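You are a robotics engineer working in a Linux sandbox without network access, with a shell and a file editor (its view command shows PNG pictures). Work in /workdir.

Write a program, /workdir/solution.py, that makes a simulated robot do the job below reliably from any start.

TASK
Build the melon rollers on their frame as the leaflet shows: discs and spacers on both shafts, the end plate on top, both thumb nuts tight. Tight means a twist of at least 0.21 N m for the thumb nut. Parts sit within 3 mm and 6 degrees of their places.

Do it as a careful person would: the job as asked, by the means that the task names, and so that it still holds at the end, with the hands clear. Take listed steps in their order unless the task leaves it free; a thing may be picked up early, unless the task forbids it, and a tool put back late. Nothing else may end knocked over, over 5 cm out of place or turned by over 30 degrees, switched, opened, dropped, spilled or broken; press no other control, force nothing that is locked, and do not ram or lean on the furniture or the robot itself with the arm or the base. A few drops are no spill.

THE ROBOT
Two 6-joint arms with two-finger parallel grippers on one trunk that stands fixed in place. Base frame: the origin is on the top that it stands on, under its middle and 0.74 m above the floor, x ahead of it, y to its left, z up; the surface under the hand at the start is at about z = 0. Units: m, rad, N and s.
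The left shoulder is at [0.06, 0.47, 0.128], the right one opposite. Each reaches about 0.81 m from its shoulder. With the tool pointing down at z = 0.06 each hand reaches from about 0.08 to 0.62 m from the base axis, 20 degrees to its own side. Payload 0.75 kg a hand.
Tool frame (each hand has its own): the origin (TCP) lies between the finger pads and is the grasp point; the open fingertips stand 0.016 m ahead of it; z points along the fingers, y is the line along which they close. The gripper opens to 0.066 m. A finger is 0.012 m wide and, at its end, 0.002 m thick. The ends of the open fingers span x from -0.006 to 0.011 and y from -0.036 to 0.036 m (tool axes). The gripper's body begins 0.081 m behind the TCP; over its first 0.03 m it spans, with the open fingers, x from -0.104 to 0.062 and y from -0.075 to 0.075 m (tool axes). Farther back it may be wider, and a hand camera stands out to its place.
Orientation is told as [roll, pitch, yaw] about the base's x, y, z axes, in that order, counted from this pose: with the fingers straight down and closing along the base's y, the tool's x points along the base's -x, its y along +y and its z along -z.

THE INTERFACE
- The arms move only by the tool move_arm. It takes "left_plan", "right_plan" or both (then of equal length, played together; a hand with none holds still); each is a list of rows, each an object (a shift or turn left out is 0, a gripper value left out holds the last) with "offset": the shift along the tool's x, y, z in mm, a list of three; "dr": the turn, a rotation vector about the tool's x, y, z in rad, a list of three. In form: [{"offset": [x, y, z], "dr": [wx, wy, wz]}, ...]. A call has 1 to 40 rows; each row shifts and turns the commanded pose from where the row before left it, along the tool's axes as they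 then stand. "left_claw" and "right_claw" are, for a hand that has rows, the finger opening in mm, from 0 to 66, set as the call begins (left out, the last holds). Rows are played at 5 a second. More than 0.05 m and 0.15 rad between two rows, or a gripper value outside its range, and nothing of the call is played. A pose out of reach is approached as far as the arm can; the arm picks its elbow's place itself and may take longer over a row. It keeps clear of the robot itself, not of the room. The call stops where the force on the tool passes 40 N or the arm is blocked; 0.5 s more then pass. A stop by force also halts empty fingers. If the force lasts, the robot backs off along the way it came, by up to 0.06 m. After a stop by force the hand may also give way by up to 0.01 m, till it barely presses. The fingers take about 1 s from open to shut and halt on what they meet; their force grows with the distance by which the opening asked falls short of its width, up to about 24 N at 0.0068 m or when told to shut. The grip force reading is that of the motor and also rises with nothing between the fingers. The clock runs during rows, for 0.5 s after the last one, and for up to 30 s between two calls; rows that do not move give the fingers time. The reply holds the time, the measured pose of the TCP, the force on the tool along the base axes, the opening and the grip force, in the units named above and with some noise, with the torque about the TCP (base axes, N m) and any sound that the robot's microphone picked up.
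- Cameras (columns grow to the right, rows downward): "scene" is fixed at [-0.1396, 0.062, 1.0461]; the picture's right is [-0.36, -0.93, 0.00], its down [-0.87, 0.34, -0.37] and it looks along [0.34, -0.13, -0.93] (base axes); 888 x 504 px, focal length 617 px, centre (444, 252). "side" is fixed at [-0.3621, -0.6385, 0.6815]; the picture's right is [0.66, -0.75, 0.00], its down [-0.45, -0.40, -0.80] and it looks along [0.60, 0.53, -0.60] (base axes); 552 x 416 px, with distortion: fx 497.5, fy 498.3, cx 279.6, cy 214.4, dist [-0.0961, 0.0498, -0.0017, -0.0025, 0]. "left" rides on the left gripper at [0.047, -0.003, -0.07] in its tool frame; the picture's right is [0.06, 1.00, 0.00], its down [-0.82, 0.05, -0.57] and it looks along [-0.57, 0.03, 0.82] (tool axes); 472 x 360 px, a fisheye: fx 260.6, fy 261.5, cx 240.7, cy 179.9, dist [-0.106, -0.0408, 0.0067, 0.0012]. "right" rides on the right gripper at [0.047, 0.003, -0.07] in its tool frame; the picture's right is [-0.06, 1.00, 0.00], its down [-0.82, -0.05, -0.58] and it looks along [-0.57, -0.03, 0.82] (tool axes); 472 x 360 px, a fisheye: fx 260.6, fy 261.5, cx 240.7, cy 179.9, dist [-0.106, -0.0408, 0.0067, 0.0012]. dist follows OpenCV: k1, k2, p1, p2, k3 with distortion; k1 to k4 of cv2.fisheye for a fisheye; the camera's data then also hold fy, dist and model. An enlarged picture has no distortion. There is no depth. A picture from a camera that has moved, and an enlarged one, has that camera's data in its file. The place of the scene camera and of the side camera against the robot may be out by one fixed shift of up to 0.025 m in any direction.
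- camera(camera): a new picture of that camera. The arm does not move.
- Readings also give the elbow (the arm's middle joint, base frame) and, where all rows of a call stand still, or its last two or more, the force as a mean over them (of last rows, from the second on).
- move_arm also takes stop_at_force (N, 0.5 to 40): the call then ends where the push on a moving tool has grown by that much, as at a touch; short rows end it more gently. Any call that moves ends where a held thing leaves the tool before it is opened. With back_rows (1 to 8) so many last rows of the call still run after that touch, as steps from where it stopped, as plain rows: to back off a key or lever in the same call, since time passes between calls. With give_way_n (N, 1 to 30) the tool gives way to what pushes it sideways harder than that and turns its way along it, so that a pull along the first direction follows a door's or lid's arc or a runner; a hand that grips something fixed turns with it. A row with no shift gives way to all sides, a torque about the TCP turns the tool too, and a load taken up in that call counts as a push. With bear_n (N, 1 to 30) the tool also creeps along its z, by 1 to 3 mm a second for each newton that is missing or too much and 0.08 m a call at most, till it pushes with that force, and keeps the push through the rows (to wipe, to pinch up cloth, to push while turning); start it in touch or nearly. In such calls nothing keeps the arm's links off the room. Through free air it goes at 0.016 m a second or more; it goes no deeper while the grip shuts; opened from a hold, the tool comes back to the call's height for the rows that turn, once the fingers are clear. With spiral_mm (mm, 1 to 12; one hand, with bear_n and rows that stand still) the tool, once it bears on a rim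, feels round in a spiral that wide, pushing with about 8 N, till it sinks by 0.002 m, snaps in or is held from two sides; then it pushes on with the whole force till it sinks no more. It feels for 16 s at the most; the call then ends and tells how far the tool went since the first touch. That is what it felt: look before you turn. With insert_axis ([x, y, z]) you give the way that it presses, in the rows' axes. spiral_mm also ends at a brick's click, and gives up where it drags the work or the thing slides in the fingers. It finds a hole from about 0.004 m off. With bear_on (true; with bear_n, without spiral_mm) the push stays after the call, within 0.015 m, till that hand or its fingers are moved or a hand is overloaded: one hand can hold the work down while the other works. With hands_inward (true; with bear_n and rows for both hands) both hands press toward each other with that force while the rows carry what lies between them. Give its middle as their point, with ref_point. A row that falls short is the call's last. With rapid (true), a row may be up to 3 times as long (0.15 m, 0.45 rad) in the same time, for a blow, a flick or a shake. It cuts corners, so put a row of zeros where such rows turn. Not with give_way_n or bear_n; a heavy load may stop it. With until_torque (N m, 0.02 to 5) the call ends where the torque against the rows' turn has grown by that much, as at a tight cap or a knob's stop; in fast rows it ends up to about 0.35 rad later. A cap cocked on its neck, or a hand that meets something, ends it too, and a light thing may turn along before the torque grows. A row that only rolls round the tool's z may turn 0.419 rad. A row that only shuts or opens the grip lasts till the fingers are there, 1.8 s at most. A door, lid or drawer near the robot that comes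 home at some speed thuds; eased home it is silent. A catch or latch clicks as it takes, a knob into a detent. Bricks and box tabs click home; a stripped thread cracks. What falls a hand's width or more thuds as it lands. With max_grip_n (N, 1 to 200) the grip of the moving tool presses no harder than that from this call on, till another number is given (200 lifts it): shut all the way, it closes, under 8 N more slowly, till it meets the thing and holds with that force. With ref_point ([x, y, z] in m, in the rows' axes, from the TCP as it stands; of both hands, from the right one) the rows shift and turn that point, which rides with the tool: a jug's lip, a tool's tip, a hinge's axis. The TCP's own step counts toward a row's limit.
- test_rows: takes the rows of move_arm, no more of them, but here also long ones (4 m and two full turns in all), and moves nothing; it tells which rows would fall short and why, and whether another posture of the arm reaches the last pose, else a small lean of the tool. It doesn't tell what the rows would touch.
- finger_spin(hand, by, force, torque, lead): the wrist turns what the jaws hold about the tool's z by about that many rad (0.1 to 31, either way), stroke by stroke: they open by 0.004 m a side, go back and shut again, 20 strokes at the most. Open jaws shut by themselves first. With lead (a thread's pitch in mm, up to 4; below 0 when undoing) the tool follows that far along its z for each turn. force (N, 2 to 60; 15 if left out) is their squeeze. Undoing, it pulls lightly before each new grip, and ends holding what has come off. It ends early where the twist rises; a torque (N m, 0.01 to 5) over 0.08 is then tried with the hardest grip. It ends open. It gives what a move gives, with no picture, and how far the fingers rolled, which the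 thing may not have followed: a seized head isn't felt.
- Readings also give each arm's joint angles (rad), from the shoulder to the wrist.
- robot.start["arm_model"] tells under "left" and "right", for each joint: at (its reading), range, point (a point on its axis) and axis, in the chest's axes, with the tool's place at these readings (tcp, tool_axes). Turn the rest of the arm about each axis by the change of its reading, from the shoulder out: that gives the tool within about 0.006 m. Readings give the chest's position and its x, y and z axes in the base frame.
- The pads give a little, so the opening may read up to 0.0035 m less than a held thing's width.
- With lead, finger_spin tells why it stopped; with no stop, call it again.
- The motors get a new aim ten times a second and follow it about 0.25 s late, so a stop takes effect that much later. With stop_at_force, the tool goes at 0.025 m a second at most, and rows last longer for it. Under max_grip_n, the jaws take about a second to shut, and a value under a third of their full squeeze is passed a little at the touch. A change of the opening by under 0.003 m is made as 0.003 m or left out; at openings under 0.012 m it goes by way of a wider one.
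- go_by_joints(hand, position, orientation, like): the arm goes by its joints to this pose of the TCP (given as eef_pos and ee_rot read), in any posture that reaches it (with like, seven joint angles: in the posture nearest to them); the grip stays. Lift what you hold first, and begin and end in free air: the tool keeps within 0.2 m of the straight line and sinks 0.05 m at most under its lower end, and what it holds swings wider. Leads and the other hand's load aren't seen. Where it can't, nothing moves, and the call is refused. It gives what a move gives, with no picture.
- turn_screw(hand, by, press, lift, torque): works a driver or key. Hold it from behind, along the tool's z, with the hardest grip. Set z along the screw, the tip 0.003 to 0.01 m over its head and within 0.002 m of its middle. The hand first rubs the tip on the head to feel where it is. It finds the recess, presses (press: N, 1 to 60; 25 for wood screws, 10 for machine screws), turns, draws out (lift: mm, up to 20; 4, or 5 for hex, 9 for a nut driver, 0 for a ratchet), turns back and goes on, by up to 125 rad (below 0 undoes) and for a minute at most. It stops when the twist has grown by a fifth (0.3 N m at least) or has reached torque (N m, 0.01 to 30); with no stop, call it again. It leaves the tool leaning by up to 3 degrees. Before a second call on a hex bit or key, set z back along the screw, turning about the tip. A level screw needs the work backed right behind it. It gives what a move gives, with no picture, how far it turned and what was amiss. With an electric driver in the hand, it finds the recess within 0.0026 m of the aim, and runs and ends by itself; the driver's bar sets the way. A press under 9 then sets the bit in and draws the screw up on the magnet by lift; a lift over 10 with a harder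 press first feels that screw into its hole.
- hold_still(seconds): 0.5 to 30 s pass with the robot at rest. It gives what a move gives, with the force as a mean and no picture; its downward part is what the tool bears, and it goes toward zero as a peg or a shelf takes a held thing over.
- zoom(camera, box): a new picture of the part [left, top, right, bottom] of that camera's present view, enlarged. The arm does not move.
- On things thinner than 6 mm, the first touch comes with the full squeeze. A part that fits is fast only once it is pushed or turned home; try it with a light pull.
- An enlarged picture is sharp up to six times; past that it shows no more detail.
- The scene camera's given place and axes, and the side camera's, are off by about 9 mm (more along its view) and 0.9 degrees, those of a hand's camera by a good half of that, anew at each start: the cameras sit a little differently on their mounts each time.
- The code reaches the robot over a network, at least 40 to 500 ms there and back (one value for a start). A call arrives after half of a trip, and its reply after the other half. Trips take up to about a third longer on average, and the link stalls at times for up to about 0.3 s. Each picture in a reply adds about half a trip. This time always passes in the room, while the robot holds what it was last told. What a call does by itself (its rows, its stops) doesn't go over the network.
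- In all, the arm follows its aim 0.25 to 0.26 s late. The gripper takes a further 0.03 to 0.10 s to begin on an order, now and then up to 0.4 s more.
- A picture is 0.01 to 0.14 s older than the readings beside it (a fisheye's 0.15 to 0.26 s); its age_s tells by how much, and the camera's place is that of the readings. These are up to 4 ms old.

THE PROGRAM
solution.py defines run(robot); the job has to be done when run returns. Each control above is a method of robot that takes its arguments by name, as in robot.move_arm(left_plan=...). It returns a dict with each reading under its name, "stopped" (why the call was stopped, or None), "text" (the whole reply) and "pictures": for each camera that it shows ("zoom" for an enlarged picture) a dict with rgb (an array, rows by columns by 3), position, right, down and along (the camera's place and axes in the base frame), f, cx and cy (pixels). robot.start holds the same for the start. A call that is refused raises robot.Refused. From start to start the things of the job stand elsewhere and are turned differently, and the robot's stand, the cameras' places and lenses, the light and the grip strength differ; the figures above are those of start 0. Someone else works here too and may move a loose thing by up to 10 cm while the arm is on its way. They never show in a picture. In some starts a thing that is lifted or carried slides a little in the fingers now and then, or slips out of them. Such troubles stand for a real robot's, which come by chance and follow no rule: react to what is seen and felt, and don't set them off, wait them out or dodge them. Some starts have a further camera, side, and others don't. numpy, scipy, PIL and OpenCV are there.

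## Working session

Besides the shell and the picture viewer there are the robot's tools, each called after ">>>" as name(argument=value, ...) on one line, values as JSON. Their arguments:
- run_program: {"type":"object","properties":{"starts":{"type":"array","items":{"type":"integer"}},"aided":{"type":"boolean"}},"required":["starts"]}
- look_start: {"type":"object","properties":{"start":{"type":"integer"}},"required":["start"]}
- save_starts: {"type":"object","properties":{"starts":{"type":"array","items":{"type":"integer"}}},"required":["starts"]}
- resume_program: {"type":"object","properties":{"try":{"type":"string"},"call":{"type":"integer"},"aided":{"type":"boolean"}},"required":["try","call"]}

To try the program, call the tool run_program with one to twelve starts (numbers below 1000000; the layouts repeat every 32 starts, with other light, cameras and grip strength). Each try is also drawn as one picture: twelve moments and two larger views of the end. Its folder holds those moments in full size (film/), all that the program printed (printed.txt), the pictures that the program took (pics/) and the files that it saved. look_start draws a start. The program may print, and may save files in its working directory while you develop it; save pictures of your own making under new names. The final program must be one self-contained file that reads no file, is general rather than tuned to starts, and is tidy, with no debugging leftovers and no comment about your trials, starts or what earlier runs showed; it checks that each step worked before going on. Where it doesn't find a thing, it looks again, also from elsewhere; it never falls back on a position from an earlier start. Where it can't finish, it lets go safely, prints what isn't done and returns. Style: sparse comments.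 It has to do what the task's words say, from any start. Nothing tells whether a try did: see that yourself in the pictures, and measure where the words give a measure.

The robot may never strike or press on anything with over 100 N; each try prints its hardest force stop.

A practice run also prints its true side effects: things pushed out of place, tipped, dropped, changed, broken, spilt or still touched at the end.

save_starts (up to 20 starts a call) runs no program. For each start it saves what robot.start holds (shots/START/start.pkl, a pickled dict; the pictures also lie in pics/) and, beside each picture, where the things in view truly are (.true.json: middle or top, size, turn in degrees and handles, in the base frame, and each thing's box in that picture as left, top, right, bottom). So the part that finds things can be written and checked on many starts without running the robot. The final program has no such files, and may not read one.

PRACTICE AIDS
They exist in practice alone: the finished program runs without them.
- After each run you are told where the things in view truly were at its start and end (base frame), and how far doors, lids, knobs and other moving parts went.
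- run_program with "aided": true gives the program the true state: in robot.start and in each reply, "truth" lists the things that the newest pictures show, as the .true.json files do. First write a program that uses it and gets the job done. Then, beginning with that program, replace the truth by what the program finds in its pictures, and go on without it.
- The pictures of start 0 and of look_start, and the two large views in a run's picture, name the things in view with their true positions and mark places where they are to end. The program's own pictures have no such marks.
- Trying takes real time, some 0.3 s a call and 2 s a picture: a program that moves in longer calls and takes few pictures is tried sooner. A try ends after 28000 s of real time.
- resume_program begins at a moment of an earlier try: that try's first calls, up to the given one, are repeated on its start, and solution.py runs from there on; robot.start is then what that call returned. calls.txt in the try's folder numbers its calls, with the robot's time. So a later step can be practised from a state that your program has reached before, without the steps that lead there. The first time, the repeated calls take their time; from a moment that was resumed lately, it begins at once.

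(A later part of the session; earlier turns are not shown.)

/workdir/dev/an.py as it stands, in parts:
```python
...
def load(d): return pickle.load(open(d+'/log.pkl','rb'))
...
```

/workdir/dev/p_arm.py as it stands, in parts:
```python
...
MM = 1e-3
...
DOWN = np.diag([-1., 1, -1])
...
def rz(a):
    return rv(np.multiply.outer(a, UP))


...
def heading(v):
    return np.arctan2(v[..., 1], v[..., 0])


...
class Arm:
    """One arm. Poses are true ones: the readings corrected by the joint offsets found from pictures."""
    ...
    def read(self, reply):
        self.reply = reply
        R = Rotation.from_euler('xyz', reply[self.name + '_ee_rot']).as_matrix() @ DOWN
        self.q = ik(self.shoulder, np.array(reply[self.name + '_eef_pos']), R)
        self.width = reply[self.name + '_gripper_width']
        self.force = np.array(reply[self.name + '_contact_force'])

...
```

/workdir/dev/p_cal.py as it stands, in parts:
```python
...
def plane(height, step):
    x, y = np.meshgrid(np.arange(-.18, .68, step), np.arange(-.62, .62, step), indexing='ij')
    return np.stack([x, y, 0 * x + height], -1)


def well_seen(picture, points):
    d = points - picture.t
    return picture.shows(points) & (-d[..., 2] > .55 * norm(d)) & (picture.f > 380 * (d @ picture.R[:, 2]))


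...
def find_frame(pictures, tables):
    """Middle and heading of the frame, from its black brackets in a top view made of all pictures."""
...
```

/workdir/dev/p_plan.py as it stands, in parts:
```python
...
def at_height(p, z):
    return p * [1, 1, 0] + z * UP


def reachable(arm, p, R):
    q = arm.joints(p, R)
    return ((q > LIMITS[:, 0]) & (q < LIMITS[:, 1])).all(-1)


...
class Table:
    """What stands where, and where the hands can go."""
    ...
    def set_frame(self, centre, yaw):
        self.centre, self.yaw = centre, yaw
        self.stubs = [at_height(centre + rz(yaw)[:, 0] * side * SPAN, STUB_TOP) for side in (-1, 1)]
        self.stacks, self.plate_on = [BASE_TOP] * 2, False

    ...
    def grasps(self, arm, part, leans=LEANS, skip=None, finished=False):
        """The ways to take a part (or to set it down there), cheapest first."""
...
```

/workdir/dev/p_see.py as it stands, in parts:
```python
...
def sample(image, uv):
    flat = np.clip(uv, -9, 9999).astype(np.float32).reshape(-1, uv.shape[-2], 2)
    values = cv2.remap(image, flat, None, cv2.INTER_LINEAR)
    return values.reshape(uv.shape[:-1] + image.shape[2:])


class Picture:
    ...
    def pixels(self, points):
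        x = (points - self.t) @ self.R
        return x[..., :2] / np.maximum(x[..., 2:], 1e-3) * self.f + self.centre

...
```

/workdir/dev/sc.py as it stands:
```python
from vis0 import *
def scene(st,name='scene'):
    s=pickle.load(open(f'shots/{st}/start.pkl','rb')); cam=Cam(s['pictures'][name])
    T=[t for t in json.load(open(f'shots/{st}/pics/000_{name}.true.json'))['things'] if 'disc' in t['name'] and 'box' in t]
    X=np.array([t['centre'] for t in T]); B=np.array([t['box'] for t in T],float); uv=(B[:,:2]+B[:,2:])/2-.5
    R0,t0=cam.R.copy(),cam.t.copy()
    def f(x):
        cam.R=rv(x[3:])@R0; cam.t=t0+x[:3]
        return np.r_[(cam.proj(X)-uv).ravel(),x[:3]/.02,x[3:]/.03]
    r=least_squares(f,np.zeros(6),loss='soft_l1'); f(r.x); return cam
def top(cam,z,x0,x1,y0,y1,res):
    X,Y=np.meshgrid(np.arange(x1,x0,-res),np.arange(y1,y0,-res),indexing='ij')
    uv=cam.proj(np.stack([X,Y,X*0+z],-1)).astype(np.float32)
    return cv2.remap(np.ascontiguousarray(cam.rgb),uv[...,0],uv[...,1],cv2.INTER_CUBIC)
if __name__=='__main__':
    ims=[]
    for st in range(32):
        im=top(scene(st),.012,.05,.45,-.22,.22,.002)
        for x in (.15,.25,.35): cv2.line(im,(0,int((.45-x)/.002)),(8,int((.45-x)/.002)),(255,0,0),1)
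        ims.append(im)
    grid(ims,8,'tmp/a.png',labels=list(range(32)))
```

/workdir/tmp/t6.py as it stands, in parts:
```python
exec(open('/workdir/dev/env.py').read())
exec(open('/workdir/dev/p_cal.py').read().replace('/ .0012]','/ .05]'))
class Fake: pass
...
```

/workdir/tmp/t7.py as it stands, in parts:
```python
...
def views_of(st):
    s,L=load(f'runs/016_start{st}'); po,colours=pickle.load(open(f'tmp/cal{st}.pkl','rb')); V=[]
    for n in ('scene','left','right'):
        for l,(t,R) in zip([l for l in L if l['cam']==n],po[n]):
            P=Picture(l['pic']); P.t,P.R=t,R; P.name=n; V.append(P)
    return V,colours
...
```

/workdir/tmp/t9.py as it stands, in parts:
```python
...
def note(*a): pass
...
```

```bash
cd /workdir/dev; cat p_cal.py
```

```text
Part = namedtuple('Part', 'kind p yaw score')
ON_TABLE = [3 * MM, 3 * MM, 3 * MM, .02, .02, .1]
FINGERTIPS = np.array([[.0079, -.0333, .016], [.0079, .0333, .016]])


def plane(height, step):
    x, y = np.meshgrid(np.arange(-.18, .68, step), np.arange(-.62, .62, step), indexing='ij')
    return np.stack([x, y, 0 * x + height], -1)


def well_seen(picture, points):
    d = points - picture.t
    return picture.shows(points) & (-d[..., 2] > .55 * norm(d)) & (picture.f > 380 * (d @ picture.R[:, 2]))


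def chroma(rgb):
    logs = np.log(rgb + 8)
    return logs[..., [0, 2]] - logs[..., 1:2]


def table_colour(pictures):
    points = plane(0, .01)[10:60, 15:-15]
    colours = np.vstack([sample(p.rgb, p.pixels(points))[well_seen(p, points)] for p in pictures])
    return np.median(colours[colours.max(1) > .6 * np.percentile(colours.max(1), 75)], 0)


def kinds_by_colour(picture, top, table, R=np.eye(3)):
    colour = np.median(sample(picture.rgb, picture.pixels(top + ring(.0105, 24)[0] @ R.T)), 0)
    red, blue = chroma(colour) - chroma(table)
    if blue > .6 and red < -.4:
        return ['large disc']
    if red > .25 and blue < -.25:
        return ['medium disc']
    if red < -.5:
        return ['small disc']
    return ['spacer', 'thumb nut']


def shifts(reach, step=.5 * MM):
    x, y = np.meshgrid(*[np.arange(-reach, reach + step / 2, step)] * 2)
    return np.c_[x.ravel(), y.ravel(), 0 * x.ravel()]


def locate(picture, kind, p, R, reach, slack, step=.5 * MM):
    """Searches round p in the part's own plane, then fits."""
    grid = shifts(reach, step) @ R.T
    return picture.fit(kind, p + grid[picture.match(kind, p, R, grid).argmax()], R, slack)


def find_parts(picture, table, slack=ON_TABLE):
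    """Every part has a dark hole: tries the outlines at each one."""
    points = plane(.016, 1.5 * MM)
    light = np.log(sample(picture.rgb, picture.pixels(points)).max(2) + 5)
    light = cv2.GaussianBlur(light, (0, 0), .8)
    around = np.min([np.roll(light, np.int32(np.round(d[:2])), (0, 1)) for d in ring(6.3, 12)[0]], 0)
    depth = around - light
    spots = points[(depth > .15) & (depth == ndi.maximum_filter(depth, 9))]
    found, holes = [], []
    for spot in spots[well_seen(picture, spots)]:
        kinds, fits = kinds_by_colour(picture, spot, table), []
        at = lambda height: picture.t + (spot - picture.t) * (height - picture.t[2]) / (spot[2] - picture.t[2])
        for kind in kinds:
            p, _, score = locate(picture, kind, at(SHAPES[kind].height), np.eye(3), 4 * MM, slack, MM)
            fits.append(Part(kind, p, 0, score))
        found.append(max(fits, key=lambda part: part.score))
        if len(kinds) > 1:
            holes.append(at(SHAPES['end plate'].height))
    for a, b in combinations(holes, 2):
        if abs(norm(a - b) - 2 * SPAN) < 5 * MM:
            p, R, score = locate(picture, 'end plate', (a + b) / 2, rz(heading(a - b)), 3 * MM, slack, MM)
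            found.append(Part('end plate', p, heading(R[:, 0]), score))
    return [part for part in found if part.score > .45]


def find_frame(pictures, tables):
    """Middle and heading of the frame, from its black brackets in a top view made of all pictures."""
    step = 2 * MM
    points = plane(BASE_TOP, step)
    layers = np.ma.array([np.log(sample(p.rgb, p.pixels(points)).max(2) / table.max() + .05)
                          for p, table in zip(pictures, tables)], mask=[~well_seen(p, points) for p in pictures])
    light = np.minimum(np.ma.median(layers, 0).filled(0), 0).astype(np.float32)
    offsets = np.stack(np.mgrid[-62:63, -62:63, :1], -1)[:, :, 0] * step

    def best(yaw):
        along, across = np.moveaxis(abs(offsets @ rz(yaw))[..., :2], -1, 0)
        black = (along < JIG[0]) & (across < JIG[1]) & (along > .056) & ((along > PLATE_END) | (across > .028))
        near = (along < JIG[0] + .012) & (across < JIG[1] + .012) & ~black
        score = cv2.filter2D(light, -1, (near / near.sum() - black / black.sum()).astype(np.float32))
        return score.max(), points.reshape(-1, 3)[score.argmax()], yaw

    yaw = max(map(best, np.radians(np.arange(0, 180, 5))), key=lambda b: b[0])[2]
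    score, centre, yaw = max(map(best, yaw + np.radians(np.arange(-3, 4))), key=lambda b: b[0])
    note('frame', score, centre, np.degrees(yaw))  # DEV
    return (centre, yaw) if score > .4 else None


def fingertips(pictures):
    """Camera rays to the inner corners of the open fingertips, which are dark in every picture."""
    light = cv2.resize(np.max([p.rgb.max(2) for p in pictures], 0), None, fx=4, fy=4, interpolation=cv2.INTER_CUBIC)
    dark = light < cv2.threshold(np.uint8(np.clip(light, 0, 255)), 0, 255, cv2.THRESH_OTSU)[0] * .8
    labels, tips = ndi.label(dark)[0], []
    for side, half in zip((-1, 1), np.hsplit(labels, 2)):
        v, u = np.nonzero(labels == np.bincount(half[half > 0]).argmax())
        reach = -side * u - 1.2 * v
        tips.append(np.c_[u, v][reach > reach.max() - 1.5].mean(0))
    return pictures[0].rays((np.array(tips) + .5) / 4 - .5)


def cluster(parts, gate):
    """Groups sightings of the same thing; returns lists of indices."""
    groups = []
    for i, part in enumerate(parts):
        gaps = [norm((np.median([parts[j].p for j in g], 0) - part.p)[:2]) if parts[g[0]].kind == part.kind else 9
                for g in groups]
        if gaps and min(gaps) < gate:
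            groups[np.argmin(gaps)].append(i)
        else:
            groups.append([i])
    return groups


def calibrate(arms, views, colours):
    """Bundle adjustment of joint offsets and camera mounts on the discs. Returns the scene camera's pose."""
    names = ['scene'] + [arm.name for arm in arms]
    tips = [fingertips(views[arm.name]) for arm in arms]
    joints = [np.array([arm.joints_behind(p) for p in views[arm.name]]) for arm in arms]
    pictures = [p for name in names for p in views[name]]
    tables = [colours[name] for name in names for _ in views[name]]
    doubt = np.r_[[.012] * 3, [.015] * 3, ([.015, .015, .015, .06, .025, .05] + [.006] * 3 + [.007] * 3) * 2]
    height, (t0, R0) = SHAPES['large disc'].height, pictures[0].told

    def poses(x):
        count = len(views['scene'])
        ts, Rs = [np.tile(t0 + x[:3], (count, 1))], [np.tile(rv(x[3:6]) @ R0, (count, 1, 1))]
        for arm, q, y in zip(arms, joints, x[6:30].reshape(2, 12)):
            arm.offsets, arm.mount = y[:6], (arm.told_mount[0] + y[6:9], rv(y[9:]) @ arm.told_mount[1])
            t, R = arm.camera(q)
            ts.append(t)
            Rs.append(R)
        return np.vstack(ts), np.vstack(Rs)

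    def misses(x):
        t, R = poses(x)
        marks = np.c_[x[30:].reshape(-1, 2), np.full(len(groups), height)]
        discs = (unit(np.einsum('ni,nij->nj', marks[mark] - t[view], R[view])) - rays[used]) / .0015
        fingers = [(unit((FINGERTIPS - arm.mount[0]) @ arm.mount[1]) - tip) / .0015 for arm, tip in zip(arms, tips)]
        return np.r_[(discs / (1 + norm(discs)[:, None] ** 2 / 6) ** power).ravel(), np.ravel(fingers), x[:30] / doubt]

    x = np.zeros(30)
    for gate, power, slack in ((.055, .25, .01), (.025, .35, None), (.012, .35, .003), (.008, .35, None)):
        if slack:
            seen = [(k, part) for k, p in enumerate(pictures)
                    for part in find_parts(p, tables[k], [slack] * 3 + [6 * slack] * 3) if 'disc' in part.kind]
            index = np.array([k for k, _ in seen])
            rays = np.array([unit(part.p - pictures[k].t) @ pictures[k].R for k, part in seen])
        t, R = poses(x)
        ways = np.einsum('nij,nj->ni', R[index], rays)
        spots = t[index] + ways * (height - t[index, 2:]) / ways[:, 2:]
        groups = [g for g in cluster([part._replace(p=p) for (_, part), p in zip(seen, spots)], gate) if len(g) > 2]
        used, mark = np.concatenate(groups), np.repeat(np.arange(len(groups)), [len(g) for g in groups])
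        view = index[used]
        x = least_squares(misses, np.r_[x[:30], np.ravel([np.median(spots[g, :2], 0) for g in groups])],
                          x_scale='jac', max_nfev=40).x
        for picture, t, R in zip(pictures, *poses(x)):
            picture.t, picture.R = t, R
        note('cal', len(used), len(groups), np.degrees(x[6:12]).round(1), np.degrees(x[18:24]).round(1), np.median(norm(misses(x)[:3 * len(used)].reshape(-1, 3))).round(2)) if gate < .01 else 0  # DEV
    return pictures[0].t, pictures[0].R
```

```bash
cd /workdir/dev; cat p_plan.py; cat e7.py; cat dbg.py; cat env.py; cat pz.py; cat tmp/t7.py 2>/dev/null || cat ../tmp/t7.py
```

```text
Grasp = namedtuple('Grasp', 'cost arm p R lean')
TRAVEL = .192
LEANS = np.radians([0, 10, -10, 18, -18, 25, -25, 31, -31, 36])
YAWS = np.radians(np.arange(0, 360, 10))


def opening(kind):
    return min(2 * SHAPES[kind].radius + .015, .066)


def slab(xs, ys, zs):
    axes = [np.linspace(*span, int(np.ptp(span) / 16) + 2) for span in (xs, ys)]
    return np.stack(np.meshgrid(*axes, zs), -1).reshape(-1, 3) * MM


BODY = np.vstack([slab((-30, 30), (-76, 76), [-81]), slab((-108, -40), (-23, 23), [-84, -125]),
                  slab((40, 62), (-11, 11), [-64]), slab((-30, 30), (-30, 30), [-160])])
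FINGER = np.vstack([slab((-6, 10), (0, 3), [16]), slab((-10, 13), (0, 8), [0]),
                    slab((-17, 19), (0, 16), [-20]), slab((-26, 28), (0, 25), [-45])])


def gripper(width, held=None):
    finger = FINGER + [0, width / 2, 0]
    plate = [slab((-78, 78), (-28, 28), [19])] if held == 'end plate' else []
    return np.vstack([BODY, finger, finger * [1, -1, 1]] + plate)


def grasp_point(top, R):
    """The TCP that sets the pads round the part's axis, with the fingertips just off the table."""
    lowest = (FINGER[FINGER[:, 2] > .01] @ R[..., 2, :, None])[..., 0].min(-1)
    return (top - .009 * R[..., 2]) * [1, 1, 0] + np.multiply.outer(.0033 - lowest, UP)


def at_height(p, z):
    return p * [1, 1, 0] + z * UP


def reachable(arm, p, R):
    q = arm.joints(p, R)
    return ((q > LIMITS[:, 0]) & (q < LIMITS[:, 1])).all(-1)


def footprint(part):
    """An upright prism: middle, heading, half length, half width, corner radius, top."""
    shape = SHAPES[part.kind]
    sizes = (PLATE_END, shape.radius, 0) if part.kind == 'end plate' else (0, 0, shape.radius)
    return (*part.p[:2], part.yaw, *sizes, shape.height)


def gap_to(points, prisms):
    """Smallest distance from each set of points to the prisms."""
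    x, y, yaw, length, width, radius, top = np.array(prisms, np.float32).T[..., None]
    points = points.astype(np.float32)[..., None, :, :]
    dx, dy, c, s = points[..., 0] - x, points[..., 1] - y, np.cos(yaw), np.sin(yaw)
    side = np.hypot(np.maximum(abs(dx * c + dy * s) - length, 0), np.maximum(abs(dy * c - dx * s) - width, 0))
    return np.maximum(side - radius, points[..., 2] - top).min((-1, -2))


class Table:
    """What stands where, and where the hands can go."""

    def __init__(self, arms):
        self.arms, self.parts, self.refused = arms, [], []
        self.robot = [(0, 0, 0, 0, 0, .03, 9), (0, 0, 0, 0, 0, .052, .07)]
        for x, y, _ in (arm.shoulder for arm in arms):
            self.robot += [(x, y, 0, 0, 0, .106, .015), (x, y, 0, 0, 0, .068, .18), (x - .1, y, 0, .1, .05, 0, .08)]
        self.centre = None

    def set_frame(self, centre, yaw):
        self.centre, self.yaw = centre, yaw
        self.stubs = [at_height(centre + rz(yaw)[:, 0] * side * SPAN, STUB_TOP) for side in (-1, 1)]
        self.stacks, self.plate_on = [BASE_TOP] * 2, False

    def prisms(self, near, skip=None, finished=False):
        prisms = [footprint(part) for part in self.parts if part is not skip and norm(part.p - near) < .25]
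        if self.centre is not None:
            prisms.append((*self.centre[:2], self.yaw, *JIG, 0, .014))
            for stub, stack in zip(self.stubs, self.stacks):
                prisms.append((*stub[:2], 0, 0, 0, .007, STUB_TOP))
                prisms.append((*stub[:2], 0, 0, 0, .026, SHOULDER_TOP if finished else stack))
            if self.plate_on or (finished and skip.kind == 'thumb nut'):
                prisms.append((*self.centre[:2], self.yaw, PLATE_END, .028, 0, .166))
        return prisms + self.robot

    def grasps(self, arm, part, leans=LEANS, skip=None, finished=False):
        """The ways to take a part (or to set it down there), cheapest first."""
        yaws = part.yaw + (np.array([0, np.pi]) if part.kind == 'end plate' else YAWS)
        yaw, lean = (a.ravel() for a in np.meshgrid(yaws, leans))
        R = rz(yaw) @ ry(-lean) @ DOWN
        p = grasp_point(part.p, R)
        fine = reachable(arm, p, R) & reachable(arm, at_height(p, TRAVEL), R)
        for other, p_bad, R_bad in self.refused:
            fine &= (other is not arm) | (norm(p - p_bad) > .02) | (norm(norm(R - R_bad)) > .4)
        if not fine.any():
            return []
        p, R, lean = p[fine], R[fine], lean[fine]
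        points = p[:, None] + gripper(opening(part.kind)) @ tr(R)
        gap = gap_to(points, self.prisms(part.p, skip or part, finished))
        gap = np.minimum(gap, points[:, :len(BODY), 2].min(1) - .012)
        if part.p[0] > self.centre[0] + .17:
            # The leaflet may slope up from just behind a far part.
            foot = part.p[0] + SHAPES[part.kind].radius + .02 + (part.kind == 'end plate') * .055 * abs(np.cos(part.yaw))
            gap = np.minimum(gap, (foot + .8 * points[..., 2] - points[..., 0]).min(1))
        q = arm.joints(at_height(p, TRAVEL), R)
        cost = (np.maximum(.016 - gap, 0) / .005) ** 2 + abs(lean) + .15 * abs(q[:, 5]) + .5 * abs(q[:, 3]) \
            + 2 * np.maximum(.8 - q[:, 2], 0)
        return [Grasp(cost[i], arm, p[i], R[i], lean[i]) for i in np.argsort(cost) if gap[i] > .003]

    def free_spots(self, part, near):
        """Places round the frame where the part would lie clear of everything else."""
        spots = plane(part.p[2], .02).reshape(-1, 3)
        spots = spots[(spots[:, 0] > -.03) & (spots[:, 0] < self.centre[0] + .16) & (abs(spots[:, 1]) < .34)]
        spots = spots[np.argsort(norm(spots - near))]
        prisms = self.prisms(near, part) + [footprint(other) for other in self.parts if other is not part]
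        for yaw in np.radians([90, 60, 120]) if part.kind == 'end plate' else [0]:
            rim = slab((-78, 78), (-28, 28), [0]) @ rz(yaw).T if part.kind == 'end plate' else \
                ring(SHAPES[part.kind].radius, 12)[0]
            for spot in spots[gap_to(at_height(spots, 0)[:, None] + rim, prisms) > .018]:
                yield part._replace(p=spot, yaw=yaw)

    def relay(self, part, taker):
        """A grasp and a release that bring the part to where the taker can grip it upright."""
        picks = {}
        for arm in self.arms:
            for grasp in self.grasps(arm, part)[::-1]:
                picks[arm, grasp.lean] = grasp
        best, tried = (np.inf, None), 0
        for spot in self.free_spots(part, self.centre) if picks else []:
            takes = self.grasps(taker, spot, [0], part, True)
            if not takes or norm(spot.p - part.p) < .02:
                continue
            for (arm, lean), pick in picks.items():
                if pick.cost + takes[0].cost < best[0]:
                    for put in self.grasps(arm, spot, [lean], part)[:1]:
                        best = min(best, (pick.cost + takes[0].cost + put.cost, (pick, put, spot)), key=lambda b: b[0])
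            tried += best[1] is not None
            if tried > 40:
                break
        return best

    def route(self, arm, goal, held):
        """Joint waypoints to the goal, drawn in toward the shoulder as far as the robot's post asks."""
        points, routes = gripper(arm.width, held), []
        for pull in np.arange(0, .3, .04):
            ends = []
            for q in (arm.q, goal):
                p, R = fk(arm.shoulder, q + arm.offsets)
                out = (p - arm.shoulder) * [1, 1, 0]
                ends.append(arm.joints(p - unit(out) * np.clip(norm(out) - .24, 0, pull), R))
            stops = [arm.q] + ends * int(pull > 0) + [goal]
            p, R = fk(arm.shoulder, np.vstack([np.linspace(a, b, 25) for a, b in zip(stops, stops[1:])]) + arm.offsets)
            gaps = gap_to(p[:, None] + points @ tr(R), self.robot[:1])
            routes.append((min(gaps.min() - min(gaps[0], gaps[-1], .025), -.001), -pull, stops[1:]))
        return max(routes, key=lambda r: r[:2])[2]
TOUR=[(0,.24,.24,-90,0),(85,.27,.21,-140,0),(52,.47,.21,-110,0),(40,.30,.21,-60,-20),(50,.22,.11,-30,0),(15,.32,.21,0,0),(85,.30,.24,0,-15),(112,.30,.22,10,15),(75,.22,.11,50,0),(50,.46,.21,20,0),(60,.30,.21,100,15),(55,.44,.24,140,0)]
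def sweep(a,q):
    d=q-a.q; n=int(max(abs(d[[0,3,5]]).max()/.13+abs(d[0])*2,norm(fk(a.shoulder,q)[0]-a.pose[0])/.04))+2
    s=np.r_[.4,np.arange(1,n),n-.4,n][:,None]/n
    return a.follow(a.q+s*d)
def run(robot):
    arms=[Arm(robot,'left'),Arm(robot,'right')]
    for a in arms:
        sg=-np.sign(a.shoulder[1]); sweep(a,a.joints(a.shoulder*[1,1,0]+[.22,0,.25],DOWN))
    H,W=robot.start['pictures']['scene']['rgb'].shape[:2]
    for i in range(2):
        for j in range(2): snap(a,'tile',cam='scene',box=[int(i*.45*W),int(j*.45*H),int((i*.45+.55)*W),int((j*.45+.55)*H)])
    for a in arms:
        sg=-np.sign(a.shoulder[1])
        for k,(an,r,z,w,t) in enumerate(TOUR):
            an,w,t=np.radians([sg*an,sg*w,t]); p=a.shoulder*[1,1,0]+[r*np.cos(an),r*np.sin(an),z]; R=rz(an-w)@ry(-t)@DOWN
            ok=sweep(a,a.joints(p,R)); snap(a,'tour',box=[90,0,390,230])
            if not ok or norm(a.pose[0]-p)>.006: show(a,str(k),p,R)
        sweep(a,a.joints(a.shoulder*[1,1,0]+[.22,0,.25],DOWN))
    dump(robot)
import pickle
LOG=[]
np.set_printoptions(linewidth=200,suppress=True,precision=1)
def show(a,tag,p=None,R=None):
    mp,mR=a.pose
    print(tag,'t',a.reply['time'],mp*1e3,'' if p is None else ('err',((mp-p)*1e3).round(1).tolist()),'' if R is None else np.degrees(logr(mR@R.T)),'F',a.force,'w',a.width,a.reply[a.name+'_grasp_force'],(a.reply['stopped'] or '')[:200],a.reply.get('sound',''))
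def snap(a,tag,cam=None,box=None):
    r=a.robot.camera(camera=cam or a.name) if box is None else a.robot.zoom(camera=cam or a.name,box=box)
    p=list(r['pictures'].values())[0]
    LOG.append(dict(kind='pic',h=a.name,cam=cam or a.name,tag=tag,pic=p,q=a.q,w=a.width,truth=r.get('truth')))
    return r
def dump(robot): pickle.dump((robot.start,LOG),open('log.pkl','wb'))
import sys,os,pickle,glob,json,time
sys.path.insert(0,'/workdir/dev')
from an import load,grid,truth
def note(*a): print(*a)
for f in ('p_arm','p_see','p_cal','p_plan','p_job'):
    if os.path.exists(f'/workdir/dev/{f}.py'): exec(compile(open(f'/workdir/dev/{f}.py').read(),f,'exec'))
np.set_printoptions(linewidth=200,suppress=True,precision=2)
def overlay(P,items,size=400,pad=1.25):
    uv=np.vstack([P.drawn(*i)[1] for i in items]); c=(uv.min(0)+uv.max(0))/2; h=max((uv.max(0)-uv.min(0)).max()/2*pad,10); k=size/2/h
    M=np.array([[k,0,size/2-k*c[0]],[0,k,size/2-k*c[1]]]); im=cv2.warpAffine(P.rgb,M,(size,size),flags=cv2.INTER_CUBIC)
    im=np.clip(im*min(200/np.percentile(im,97),2.5),0,255).astype(np.uint8)
    for u in uv@M[:,:2].T+M[:,2]: cv2.circle(im,tuple(np.int32(u*16)),16,(255,0,255),-1,cv2.LINE_AA,4)
    return im
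import sys; from an import *
d=sorted(glob.glob('runs/*'))[-1] if len(sys.argv)<2 or sys.argv[1]=='-' else sys.argv[1]
fs=sorted(f for f in glob.glob(d+'/pics/*.png') if not f.split('/')[-1].startswith('000'))
if len(sys.argv)>2: fs=eval('fs['+sys.argv[2]+']')
grid([cv2.imread(f)[...,::-1] for f in fs],4,'tmp/a.png',(360,300),[f.split('/')[-1][:-4] for f in fs])
exec(open('/workdir/dev/env.py').read())
def views_of(st):
    s,L=load(f'runs/016_start{st}'); po,colours=pickle.load(open(f'tmp/cal{st}.pkl','rb')); V=[]
    for n in ('scene','left','right'):
        for l,(t,R) in zip([l for l in L if l['cam']==n],po[n]):
            P=Picture(l['pic']); P.t,P.R=t,R; P.name=n; V.append(P)
    return V,colours
if __name__=='__main__':
  ims=[]
  for st in (8,19,22,27,13):
    V,colours=views_of(st); seen=[(P.name,p) for P in V for p in find_parts(P,colours[P.name])]
    parts=[p for _,p in seen]; out=[]
    for g in cluster(parts,.012):
        k=parts[g[0]].kind; m=np.median([parts[i].p for i in g],0)
        if 'disc' not in k or len(g)<4: out.append((k,(m*1e3).round().astype(int).tolist(),' '.join(seen[i][0][0]+'%d'%(100*parts[i].score) for i in g)))
    print(st); [print('  ',*o) for o in sorted(out)]
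    pts=plane(.012,.001)[230:530,400:840]
    st_=np.array([np.where(well_seen(P,pts)[...,None],sample(P.rgb,P.pixels(pts))/colours[P.name].mean()*120,np.nan) for P in V]); ims.append(np.uint8(np.clip(np.nan_to_num(np.nanmedian(st_,0)),0,255)))
  grid(ims,3,'tmp/a.png',(587,400))
```

```bash
cd /workdir; cat dev/an.py; cat tmp/t4.py; ls tmp; ls shots | head -50; cat dev/e6.py; cat dev/e5.py
```

```text
import pickle, numpy as np, cv2, glob, json
from scipy.spatial.transform import Rotation as Rot
R0=np.diag([-1.,1,-1])
def rot(rpy): return Rot.from_euler('xyz',rpy).as_matrix()@R0
def rv(v): return Rot.from_rotvec(v).as_matrix()
def logr(R): return Rot.from_matrix(R).as_rotvec()
def load(d): return pickle.load(open(d+'/log.pkl','rb'))
def grid(ims,n,name,size=None,labels=None):
    size=size or ims[0].shape[1::-1]
    ims=[cv2.resize(np.ascontiguousarray(i),size,interpolation=cv2.INTER_AREA if i.shape[1]>size[0] else cv2.INTER_CUBIC) for i in ims]
    if labels:
        for i,l in zip(ims,labels): cv2.putText(i,str(l),(5,18),0,.55,(255,255,0),1)
    while len(ims)%n: ims.append(np.zeros_like(ims[0]))
    cv2.imwrite(name,np.vstack([np.hstack(ims[i:i+n]) for i in range(0,len(ims),n)])[...,::-1])
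def truth(start):
    th={}
    for f in glob.glob(f'shots/{start%32}/pics/*.true.json'):
        for t in json.load(open(f))['things']: th[(t['name'],tuple(t['centre']))]=t
    return list(th.values())
exec(open('/workdir/dev/env.py').read())
class Fake: pass
def DEBUG(v):
    if v['gate']>.01: return
    e=v['misses'](v['x']); n=len(v['used']); r=norm(e[:3*n].reshape(-1,3))*.002
    T=np.array([t['centre'][:2] for t in truth(st)]); M=v['x'][30:].reshape(-1,2); d=np.array([m-T[norm(T-m).argmin()] for m in M])*1e3
    print(st,'n',n,len(v['seen']),len(M),'med deg',np.degrees(np.median(r)).round(2),'90%',np.degrees(np.percentile(r,90)).round(2),'map err',d.mean(0),d.std(0),'scale',np.linalg.lstsq(np.c_[M,M[:,0]*0+1],d,rcond=None)[0][:2].ravel(),'tips',e[3*n:3*n+12].round(1))
for st in map(int,sys.argv[1:]):
    s,L=load(f'runs/016_start{st}'); r=Fake(); r.start=s; arms=[Arm(r,'left'),Arm(r,'right')]
    views={n:[Picture(l['pic']) for l in L if l['cam']==n] for n in ('scene','left','right')}
    colours={n:table_colour(v) for n,v in views.items()}; t0=time.time()
    calibrate(arms,views,colours); print('time',time.time()-t0)
    pickle.dump(({n:[(p.t,p.R) for p in v] for n,v in views.items()},colours),open(f'tmp/cal{st}.pkl','wb'))
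a.png
ba0.pkl
ba2.pkl
ba6.pkl
cal13.pkl
cal19.pkl
cal22.pkl
cal27.pkl
cal8.pkl
lay.png
lay.py
layouts.pkl
m0.png
m1.png
m2.png
m3.png
t1.py
t2.py
t3.py
t4.py
t5.py
t6.py
t7.py
t8.py
t9.py
0
1
10
11
12
13
14
15
16
17
18
19
2
20
21
22
23
24
25
26
27
28
29
3
30
31
4
5
6
7
8
9
def run(robot):
    L,a=Arm(robot,'left'),Arm(robot,'right')
    a.offsets=np.radians([-0.31,0.3,-0.31,1.12,0.07,0])
    L.go([.3,.4,.22],DOWN)
    def near(r,name):
        t=[t for t in r['truth'] if t['name']==name][0]; return np.array(t['centre']),t['yaw'],t['tilt']
    B=[90,0,390,230]
    c=np.array([.321,-.041,0]); R=rz(np.radians(96))@DOWN
    a.go(c+[0,0,.19],R); snap(a,'pl'); a.go(c+[0,0,.07],R,within=.002); snap(a,'pl',box=B)
    a.go(c+[0,0,.0185],R,step=.02,within=.001); r=snap(a,'down',box=B); print(near(r,'end plate'))
    a.grip(0); a.grip(0,2); show(a,'grip')
    a.go(c+[0,0,.19],R); r=snap(a,'lift',box=B); t=near(r,'end plate'); show(a,'lift'); print((t[0]-a.pose[0])*1e3,t[1:])
    F=np.array([.2255,-.0496,0]); R=rz(np.radians(89.8))@DOWN
    T=F-(t[0]-a.pose[0])*[1,1,0]
    a.go(T+[0,0,.186],R,within=.0007); r=snap(a,'above',box=B); t=near(r,'end plate'); show(a,'above',T+[0,0,.186],R); print(t[0]*1e3,t[1:])
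    snap(a,'hole',box=[190,0,290,80])
    a.follow(a.line(T+[0,0,.168],R,step=.004),free=False); show(a,'on',T+[0,0,.168],R)
    r=snap(a,'s',cam='side',box=[215,130,315,210]); t=near(r,'end plate'); print(t[0]*1e3,t[1:])
    if a.pose[0][2]>.173:
        a.play([a.cmd]*3,bear_n=5,spiral_mm=3); show(a,'spiral'); a.cmd=a.pose[0]*0+fk(a.shoulder,a.q)[0],fk(a.shoulder,a.q)[1]; T=a.pose[0]*[1,1,0]; R=a.pose[1]
    a.follow(a.line(T+[0,0,.152],R,step=.004),free=False); show(a,'seat',T+[0,0,.152],R)
    r=snap(a,'s',cam='side',box=[215,130,315,210]); t=near(r,'end plate'); print(t[0]*1e3,t[1:])
    a.grip(.066,3); a.go(T+[0,0,.2],R); r=snap(a,'rel');  t=near(r,'end plate'); print(t[0]*1e3,t[1:])
    c=np.array([.3397,-.349,0]); R=DOWN; S=np.array([.2255,-.0936,0])
    a.go(c+[0,0,.2],R); a.go(c+[0,0,.07],R); snap(a,'nut',box=B)
    a.go(c+[0,0,.0195],R,step=.02,within=.001); snap(a,'down',box=B); a.grip(0); a.grip(0,2); show(a,'grip')
    a.go(c+[0,0,.2],R); snap(a,'lift',box=[170,90,310,200]); a.go(S+[.048,0,.19],R,within=.001); snap(a,'over',box=[190,0,290,80])
    T=S+[.001,.001,0]
    a.go(T+[0,0,.186],R,within=.0007); snap(a,'above',box=[170,90,310,200])
    a.follow(a.line(T+[0,0,.174],R,step=.003),free=False); show(a,'on',T+[0,0,.174],R); snap(a,'s',cam='side',box=[245,135,305,185])
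    for i in range(4):
        a.read(robot.finger_spin(hand='right',by=31,force=20,torque=.3,lead=1.25)); show(a,'spin'); print({k:v for k,v in a.reply.items() if not k.startswith(('left','right','chest','text','pict','truth'))})
        snap(a,'s',cam='side',box=[245,135,305,185])
        if a.reply['stopped']: break
    print(a.reply['text'][:150],a.reply['text'][-300:])
    dump(robot)
def run(robot):
    L,a=Arm(robot,'left'),Arm(robot,'right')
    a.offsets=np.radians([-0.31,0.3,-0.31,1.12,0.07,0])
    L.go([.3,.4,.22],DOWN)
    def near(r,name,xy):
        t=min([t for t in r['truth'] if t['name']==name],key=lambda t:norm(np.array(t['centre'][:2])-xy)); return np.array(t['centre']),t['tilt']
    B=[110,40,370,240]; R=DOWN; S=np.array([.2247,-.094,0])
    for name,c,w,off in (('large disc',[.396,-.235,0],.052,[0,0,0]),('medium disc',[.412,-.087,0],.044,[.0015,0,0]),('small disc',[.234,-.236,0],.036,[0,.002,0])):
        c=np.array(c)
        a.go([.3,-.18,.2],R,claw=.066)
        for i in range(3):
            a.go(c+[0,0,.07],R)
            a.go(c+[0,0,.019],R,step=.02,within=.001); r=snap(a,'down',box=B)
            c2=near(r,name,c[:2])[0]*[1,1,0]
            if norm(c2-c)<.003: break
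            a.go(c+[0,0,.07],R); c=c2
        a.grip(0); a.grip(0,2); show(a,'grip')
        a.go(c+[0,0,.1],R); r=snap(a,'lift',box=B); t,tilt=near(r,name,c[:2]); print((t-a.pose[0])*1e3,tilt)
        a.go([.27,-.17,.2],R); T=S+off
        a.go(T+[0,0,.187],R,within=.0007); r=snap(a,'above',box=B); t,tilt=near(r,name,S[:2]); print((t-a.pose[0])*1e3,tilt)
        for z in (.165,.145):
            a.follow(a.line(T+[0,0,z],R,step=.005),free=False); show(a,f'z{z}',T+[0,0,z],R)
        snap(a,'s',cam='side',box=[235,140,315,210])
        if a.pose[0][2]>.151:
            a.play([a.cmd]*3,bear_n=6,spiral_mm=3); show(a,'spiral'); print(a.reply['text'][-150:] if not a.reply['stopped'] else '')
            a.cmd=fk(a.shoulder,a.q+a.lead(a.q,0)); T=a.pose[0]*[1,1,0]
        for z in (.12,.095):
            a.follow(a.line(T+[0,0,z],R,step=.005),free=False); show(a,f'z{z}',T+[0,0,z],R)
            if a.pose[0][2]>z+.006: break
        if name[0]=='l':
            a.follow(a.line(T+[0,0,.07],R,step=.004),free=False); show(a,'palm')
        r=snap(a,'s',cam='side',box=[225,130,325,260]); print(near(r,name,S[:2])[0]*1e3)
        a.grip(w+.01,3); show(a,'open'); print([k for k in a.reply if 'left' not in k and 'right' not in k]); r=snap(a,'rel'); t=near(r,name,S[:2]); print(t[0]*1e3,t[1])
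        a.go(T+[0,0,.2],R)
    dump(robot)
```

View /workdir/start0/pics/000_scene.png

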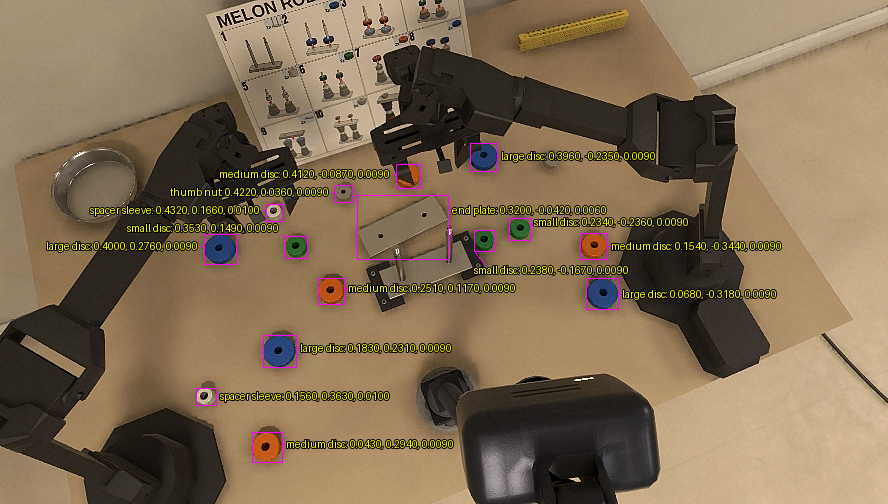

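```bash
cd /workdir; python - <<'E'
import re
s=open('dev/p_cal.py').read()
a=s.index('def find_frame'); b=s.index('def fingertips')
new='''def find_frame(pictures, tables):
    """Middle and heading of the frame, from its two black brackets in a top view made of all pictures."""
    step = 2 * MM
    points = plane(BASE_TOP, step)
    layers = np.ma.array([np.log(sample(p.rgb, p.pixels(points)).max(2) / table.max() + .05)
                          for p, table in zip(pictures, tables)], mask=[~well_seen(p, points) for p in pictures])
    light = np.minimum(np.ma.median(layers, 0).filled(0), 0).astype(np.float32)
    offsets = np.stack(np.mgrid[-62:63, -62:63, :1], -1)[:, :, 0] * step
    between_arms = (points[..., 0] > .06) & (points[..., 0] < .45) & (abs(points[..., 1]) < .25)

    def mean(mask):
        return cv2.filter2D(light, -1, (mask / mask.sum()).astype(np.float32))

    def best(yaw):
        signed, across, _ = np.moveaxis(offsets @ rz(yaw), -1, 0)
        along, across = abs(signed), abs(across)
        black = (along < JIG[0]) & (across < JIG[1]) & (along > .056) & ((along > PLATE_END) | (across > .028))
        near = (along < JIG[0] + .012) & (across < JIG[1] + .012) & (along > .04) & ~black
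        score = np.min([mean(near & half) - mean(black & half) for half in (signed < 0, signed > 0)], 0) * between_arms
        return score.max(), points.reshape(-1, 3)[score.argmax()], yaw

    yaw = max(map(best, np.radians(np.arange(0, 180, 6))), key=lambda b: b[0])[2]
    score, centre, yaw = max(map(best, yaw + np.radians(np.arange(-3, 4))), key=lambda b: b[0])
    note('frame', score, centre, np.degrees(yaw))  # DEV
    return (centre, yaw) if score > .3 else None


'''
open('dev/p_cal.py','w').write(s[:a]+new+s[b:])
E
cat tmp/t9.py; cat > tmp/t10.py <<'E'
exec(open('/workdir/tmp/t7.py').read().split("if __name__")[0])
for st in (8,19,22,27,13):
    V,colours=views_of(st); t0=time.time()
    find_frame(V,[colours[P.name] for P in V]); print(time.time()-t0)
E
python tmp/t10.py
```

```text
exec(open('/workdir/dev/env.py').read())
import sc
def note(*a): pass
O={}
for st in range(32):
    s=pickle.load(open(f'shots/{st}/start.pkl','rb')); V=[]
    for n in ('scene','side'):
        if n=='scene':
            c=sc.scene(st,n); P=Picture(s['pictures'][n]); P.t,P.R=c.t,c.R; V.append(P)
    P.f0=P.f; tc=table_colour(V); fr=find_frame(V,[tc])
    parts=[]
    for t in truth(st):
        k={'spacer sleeve':'spacer'}.get(t['name'],t['name']); parts.append(Part(k,np.r_[t['centre'][:2],SHAPES[k].height],np.radians(t['yaw'])*(k=='end plate'),3))
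    nuts=sorted([p for p in find_parts(P,tc) if p.kind=='thumb nut' and min(norm(p.p-o.p) for o in parts)>.02],key=lambda p:-p.score)[:1]
    O[st]=(fr,parts+nuts); print(st,None if fr is None else (fr[0][:2].round(3).tolist(),round(np.degrees(fr[1]))),len(parts+nuts),end='; ')
pickle.dump({k:(f,[tuple(p) for p in P]) for k,(f,P) in O.items()},open('tmp/layouts.pkl','wb'))
frame 0.6679559 [ 0.12 -0.05  0.01] 90.0
2.978496789932251
frame 0.76734084 [ 0.27 -0.    0.01] 90.0
2.772507429122925
frame 0.6511779 [0.17 0.05 0.01] 93.0
2.8267414569854736
frame 0.77013975 [0.28 0.   0.01] 90.0
2.922873020172119
frame 0.78197485 [ 0.28 -0.1   0.01] 90.0
2.935098171234131
```

```bash
cd /workdir; cat > tmp/t11.py <<'E'
exec(open('/workdir/dev/env.py').read())
class Fake: pass
O=pickle.load(open('tmp/layouts.pkl','rb'))
fix={4:(.175,0),7:(.225,-.05),8:(.125,-.05),11:(.275,0),12:(.225,.05),27:(.275,0)}
ORDER=['large disc','medium disc','small disc','spacer','small disc','medium disc','large disc']
for st in (map(int,sys.argv[1:]) if sys.argv[1:] else range(32)):
    r=Fake(); r.start=pickle.load(open(f'shots/{st}/start.pkl','rb')); arms=[Arm(r,'left'),Arm(r,'right')]
    (c,yaw),parts=O[st]; c=np.r_[fix[st],.012] if st in fix else c; c=np.r_[np.round(c[0]/.025)*.025,np.round(c[1]/.05)*.05,.012]
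    T=Table(arms); T.set_frame(c,np.pi/2); T.parts=[Part(*p) for p in parts]; t0=time.time()
    out=[]
    for p in T.parts:
        v=[min([g.cost for g in T.grasps(a,p,[0])],default=np.inf) for a in arms]
        f=[min([g.cost for g in T.grasps(a,p,[0],finished=True)],default=np.inf) for a in arms]
        l=[min([(g.cost,round(np.degrees(g.lean))) for g in T.grasps(a,p)],default=(np.inf,0)) for a in arms]
        if min(v)>1.5 or min(f)>min(v)+1: out.append(f'{p.kind[:5]} {(p.p[:2]*1e3).round().astype(int).tolist()} v{min(v):.1f} f{min(f):.1f} l{min(l)[0]:.1f}@{min(l)[1]}')
    serve=[[int(reachable(a,at_height(s,.2),rz(heading(s-a.shoulder))@DOWN) and reachable(a,at_height(s,.085),rz(heading(s-a.shoulder))@DOWN)) for a in arms] for s in T.stubs]
    print(st,c[:2].round(3).tolist(),len(parts),serve,' | '.join(out),'%.1f'%(time.time()-t0))
E
python tmp/t11.py
```

```text
0 [0.225, -0.05] 17 [[0, 1], [1, 1]] small [238, -167] v6.0 finf l3.0@31 | end p [320, -42] v1.0 finf l1.0@0 | thumb [422, 36] vinf finf l0.3@18 0.3
1 [0.225, -0.05] 17 [[0, 1], [1, 1]] small [301, -90] v1.5 f5.1 l0.4@-10 | thumb [447, -19] vinf finf l0.4@25 | thumb [260, -188] v0.0 f3.0 l0.0@0 0.3
2 [0.225, 0.1] 17 [[1, 0], [1, 0]]  0.4
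3 [0.225, -0.05] 17 [[0, 1], [1, 1]] small [287, -26] v4.8 finf l2.5@-10 | small [146, -369] v5.6 f5.6 l0.2@-10 | end p [420, -17] vinf finf l0.5@18 | thumb [312, -96] v0.0 finf l0.0@0 0.3
4 [0.175, 0.0] 16 [[1, 1], [1, 1]]  0.3
5 [0.175, -0.0] 17 [[1, 1], [1, 1]] space [60, -62] vinf finf l0.8@-18 | small [383, -35] vinf finf l0.2@10 | end p [273, 26] v0.7 finf l0.5@10 0.3
6 [0.175, -0.05] 17 [[0, 1], [1, 1]] space [101, 42] v0.5 f2.4 l0.5@-10 | mediu [113, -346] v3.9 f3.9 l0.2@-10 | end p [286, -42] v0.1 f1.6 l0.1@0 | thumb [210, -181] v0.0 f4.8 l0.0@0 0.4
7 [0.225, -0.05] 17 [[0, 1], [1, 1]] small [0, 88] vinf finf l0.8@-18 | end p [330, -115] v0.1 finf l0.1@0 0.3
8 [0.125, -0.05] 17 [[0, 1], [1, 1]] small [151, -176] v0.7 f6.3 l0.6@-10 | end p [222, -22] v0.6 finf l0.6@0 0.3
9 [0.225, 0.0] 16 [[0, 1], [1, 0]] mediu [106, 21] v0.4 f1.6 l0.4@0 | small [228, 122] v2.2 finf l1.0@25 | space [171, 397] v4.9 f4.9 l0.2@-10 | end p [396, 7] vinf finf l0.4@18 0.3
10 [0.225, 0.1] 16 [[1, 0], [1, 0]] small [299, 111] v0.1 f2.3 l0.1@0 | small [85, 12] vinf finf l0.6@-18 | mediu [489, -135] vinf finf l0.2@10 | end p [367, 28] vinf finf l0.6@10 0.3
11 [0.275, 0.0] 17 [[0, 1], [1, 0]] small [348, 17] v1.2 f6.8 l1.2@0 | thumb [188, 469] vinf finf l0.9@-18 0.3
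12 [0.225, 0.05] 17 [[1, 1], [1, 0]] space [289, 69] v3.3 finf l1.5@-10 | small [120, -355] v6.2 f6.2 l0.5@-10 | mediu [46, 343] vinf finf l1.0@-18 | large [438, 5] vinf finf l0.5@25 | end p [350, 50] v2.1 f2.1 l1.1@36 | thumb [443, -76] vinf finf l0.2@10 0.3
13 [0.275, -0.1] 17 [[0, 1], [0, 1]]  0.3
14 [0.275, 0.05] 17 [[1, 1], [1, 0]] large [71, 344] vinf finf l1.7@-18 | small [515, 13] vinf finf l0.7@36 | space [275, 184] v0.3 f2.2 l0.3@0 0.3
15 [0.275, 0.0] 17 [[0, 1], [1, 0]] space [426, -62] vinf finf l0.2@10 | thumb [366, -53] v0.1 f6.2 l0.1@0 0.3
16 [0.275, 0.0] 17 [[0, 1], [1, 0]] space [504, 29] vinf finf l0.6@31 | end p [418, 17] vinf finf l0.7@25 0.3
17 [0.275, -0.1] 17 [[0, 1], [0, 1]] mediu [277, 35] v0.4 f4.6 l0.4@0 | space [459, -40] vinf finf l0.6@18 | small [406, -10] vinf finf l0.4@18 | large [494, 129] vinf finf l0.2@10 0.3
18 [0.275, 0.0] 17 [[0, 1], [1, 0]] small [202, -87] v0.3 f2.3 l0.3@0 | end p [416, 41] vinf finf l0.6@18 0.4
19 [0.275, 0.0] 17 [[0, 1], [1, 0]] large [354, 40] v1.3 f4.7 l0.9@-10 | end p [454, -20] vinf finf l1.0@31 0.3
20 [0.275, -0.0] 17 [[0, 1], [1, 0]] mediu [485, -19] vinf finf l0.6@31 | mediu [488, 47] vinf finf l0.5@25 | end p [384, 6] vinf finf l0.4@18 0.3
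21 [0.275, 0.05] 16 [[1, 1], [1, 0]] large [201, -35] v0.3 f1.4 l0.3@0 | small [449, 87] vinf finf l0.2@10 | small [459, 10] vinf finf l0.4@25 | end p [365, 31] v4.7 finf l2.7@10 | thumb [186, 435] v5.8 f5.8 l0.4@-10 0.3
22 [0.175, 0.05] 17 [[1, 1], [1, 0]] thumb [68, -60] vinf finf l0.7@-18 0.3
23 [0.225, 0.05] 17 [[1, 1], [1, 0]] large [33, 95] v1.6 f1.6 l0.6@-10 | end p [348, 2] vinf finf l0.6@18 0.3
24 [0.225, 0.0] 17 [[0, 1], [1, 0]] end p [425, -6] vinf finf l0.6@25 | thumb [217, 130] v0.4 finf l0.4@0 0.4
25 [0.275, 0.0] 16 [[0, 1], [1, 0]] small [237, 125] v0.4 f3.6 l0.4@0 | mediu [471, 23] vinf finf l0.5@25 0.3
26 [0.275, 0.0] 17 [[0, 1], [1, 0]] mediu [496, 46] vinf finf l0.5@25 | end p [386, -61] v0.3 f4.6 l0.3@0 0.3
27 [0.275, 0.0] 16 [[0, 1], [1, 0]] small [595, -206] vinf finf l0.5@25 | mediu [192, -43] v0.2 f3.5 l0.2@0 | end p [403, -1] vinf finf l0.7@25 0.3
28 [0.225, -0.05] 17 [[0, 1], [1, 1]] end p [378, -30] vinf finf l0.3@10 0.3
29 [0.275, 0.1] 17 [[1, 0], [1, 0]] small [502, 30] vinf finf l0.6@31 | space [211, 139] v4.9 finf l1.5@31 | small [602, -158] vinf finf l0.5@31 | thumb [490, -63] vinf finf l0.5@25 0.3
30 [0.275, 0.0] 16 [[0, 1], [1, 0]] small [209, 91] v0.3 f1.7 l0.3@0 | end p [445, -1] vinf finf l1.1@36 0.3
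31 [0.225, -0.05] 16 [[0, 1], [1, 1]] mediu [141, 10] v0.2 f2.1 l0.2@0 | end p [328, -26] v0.2 f6.3 l0.2@0 0.3
```

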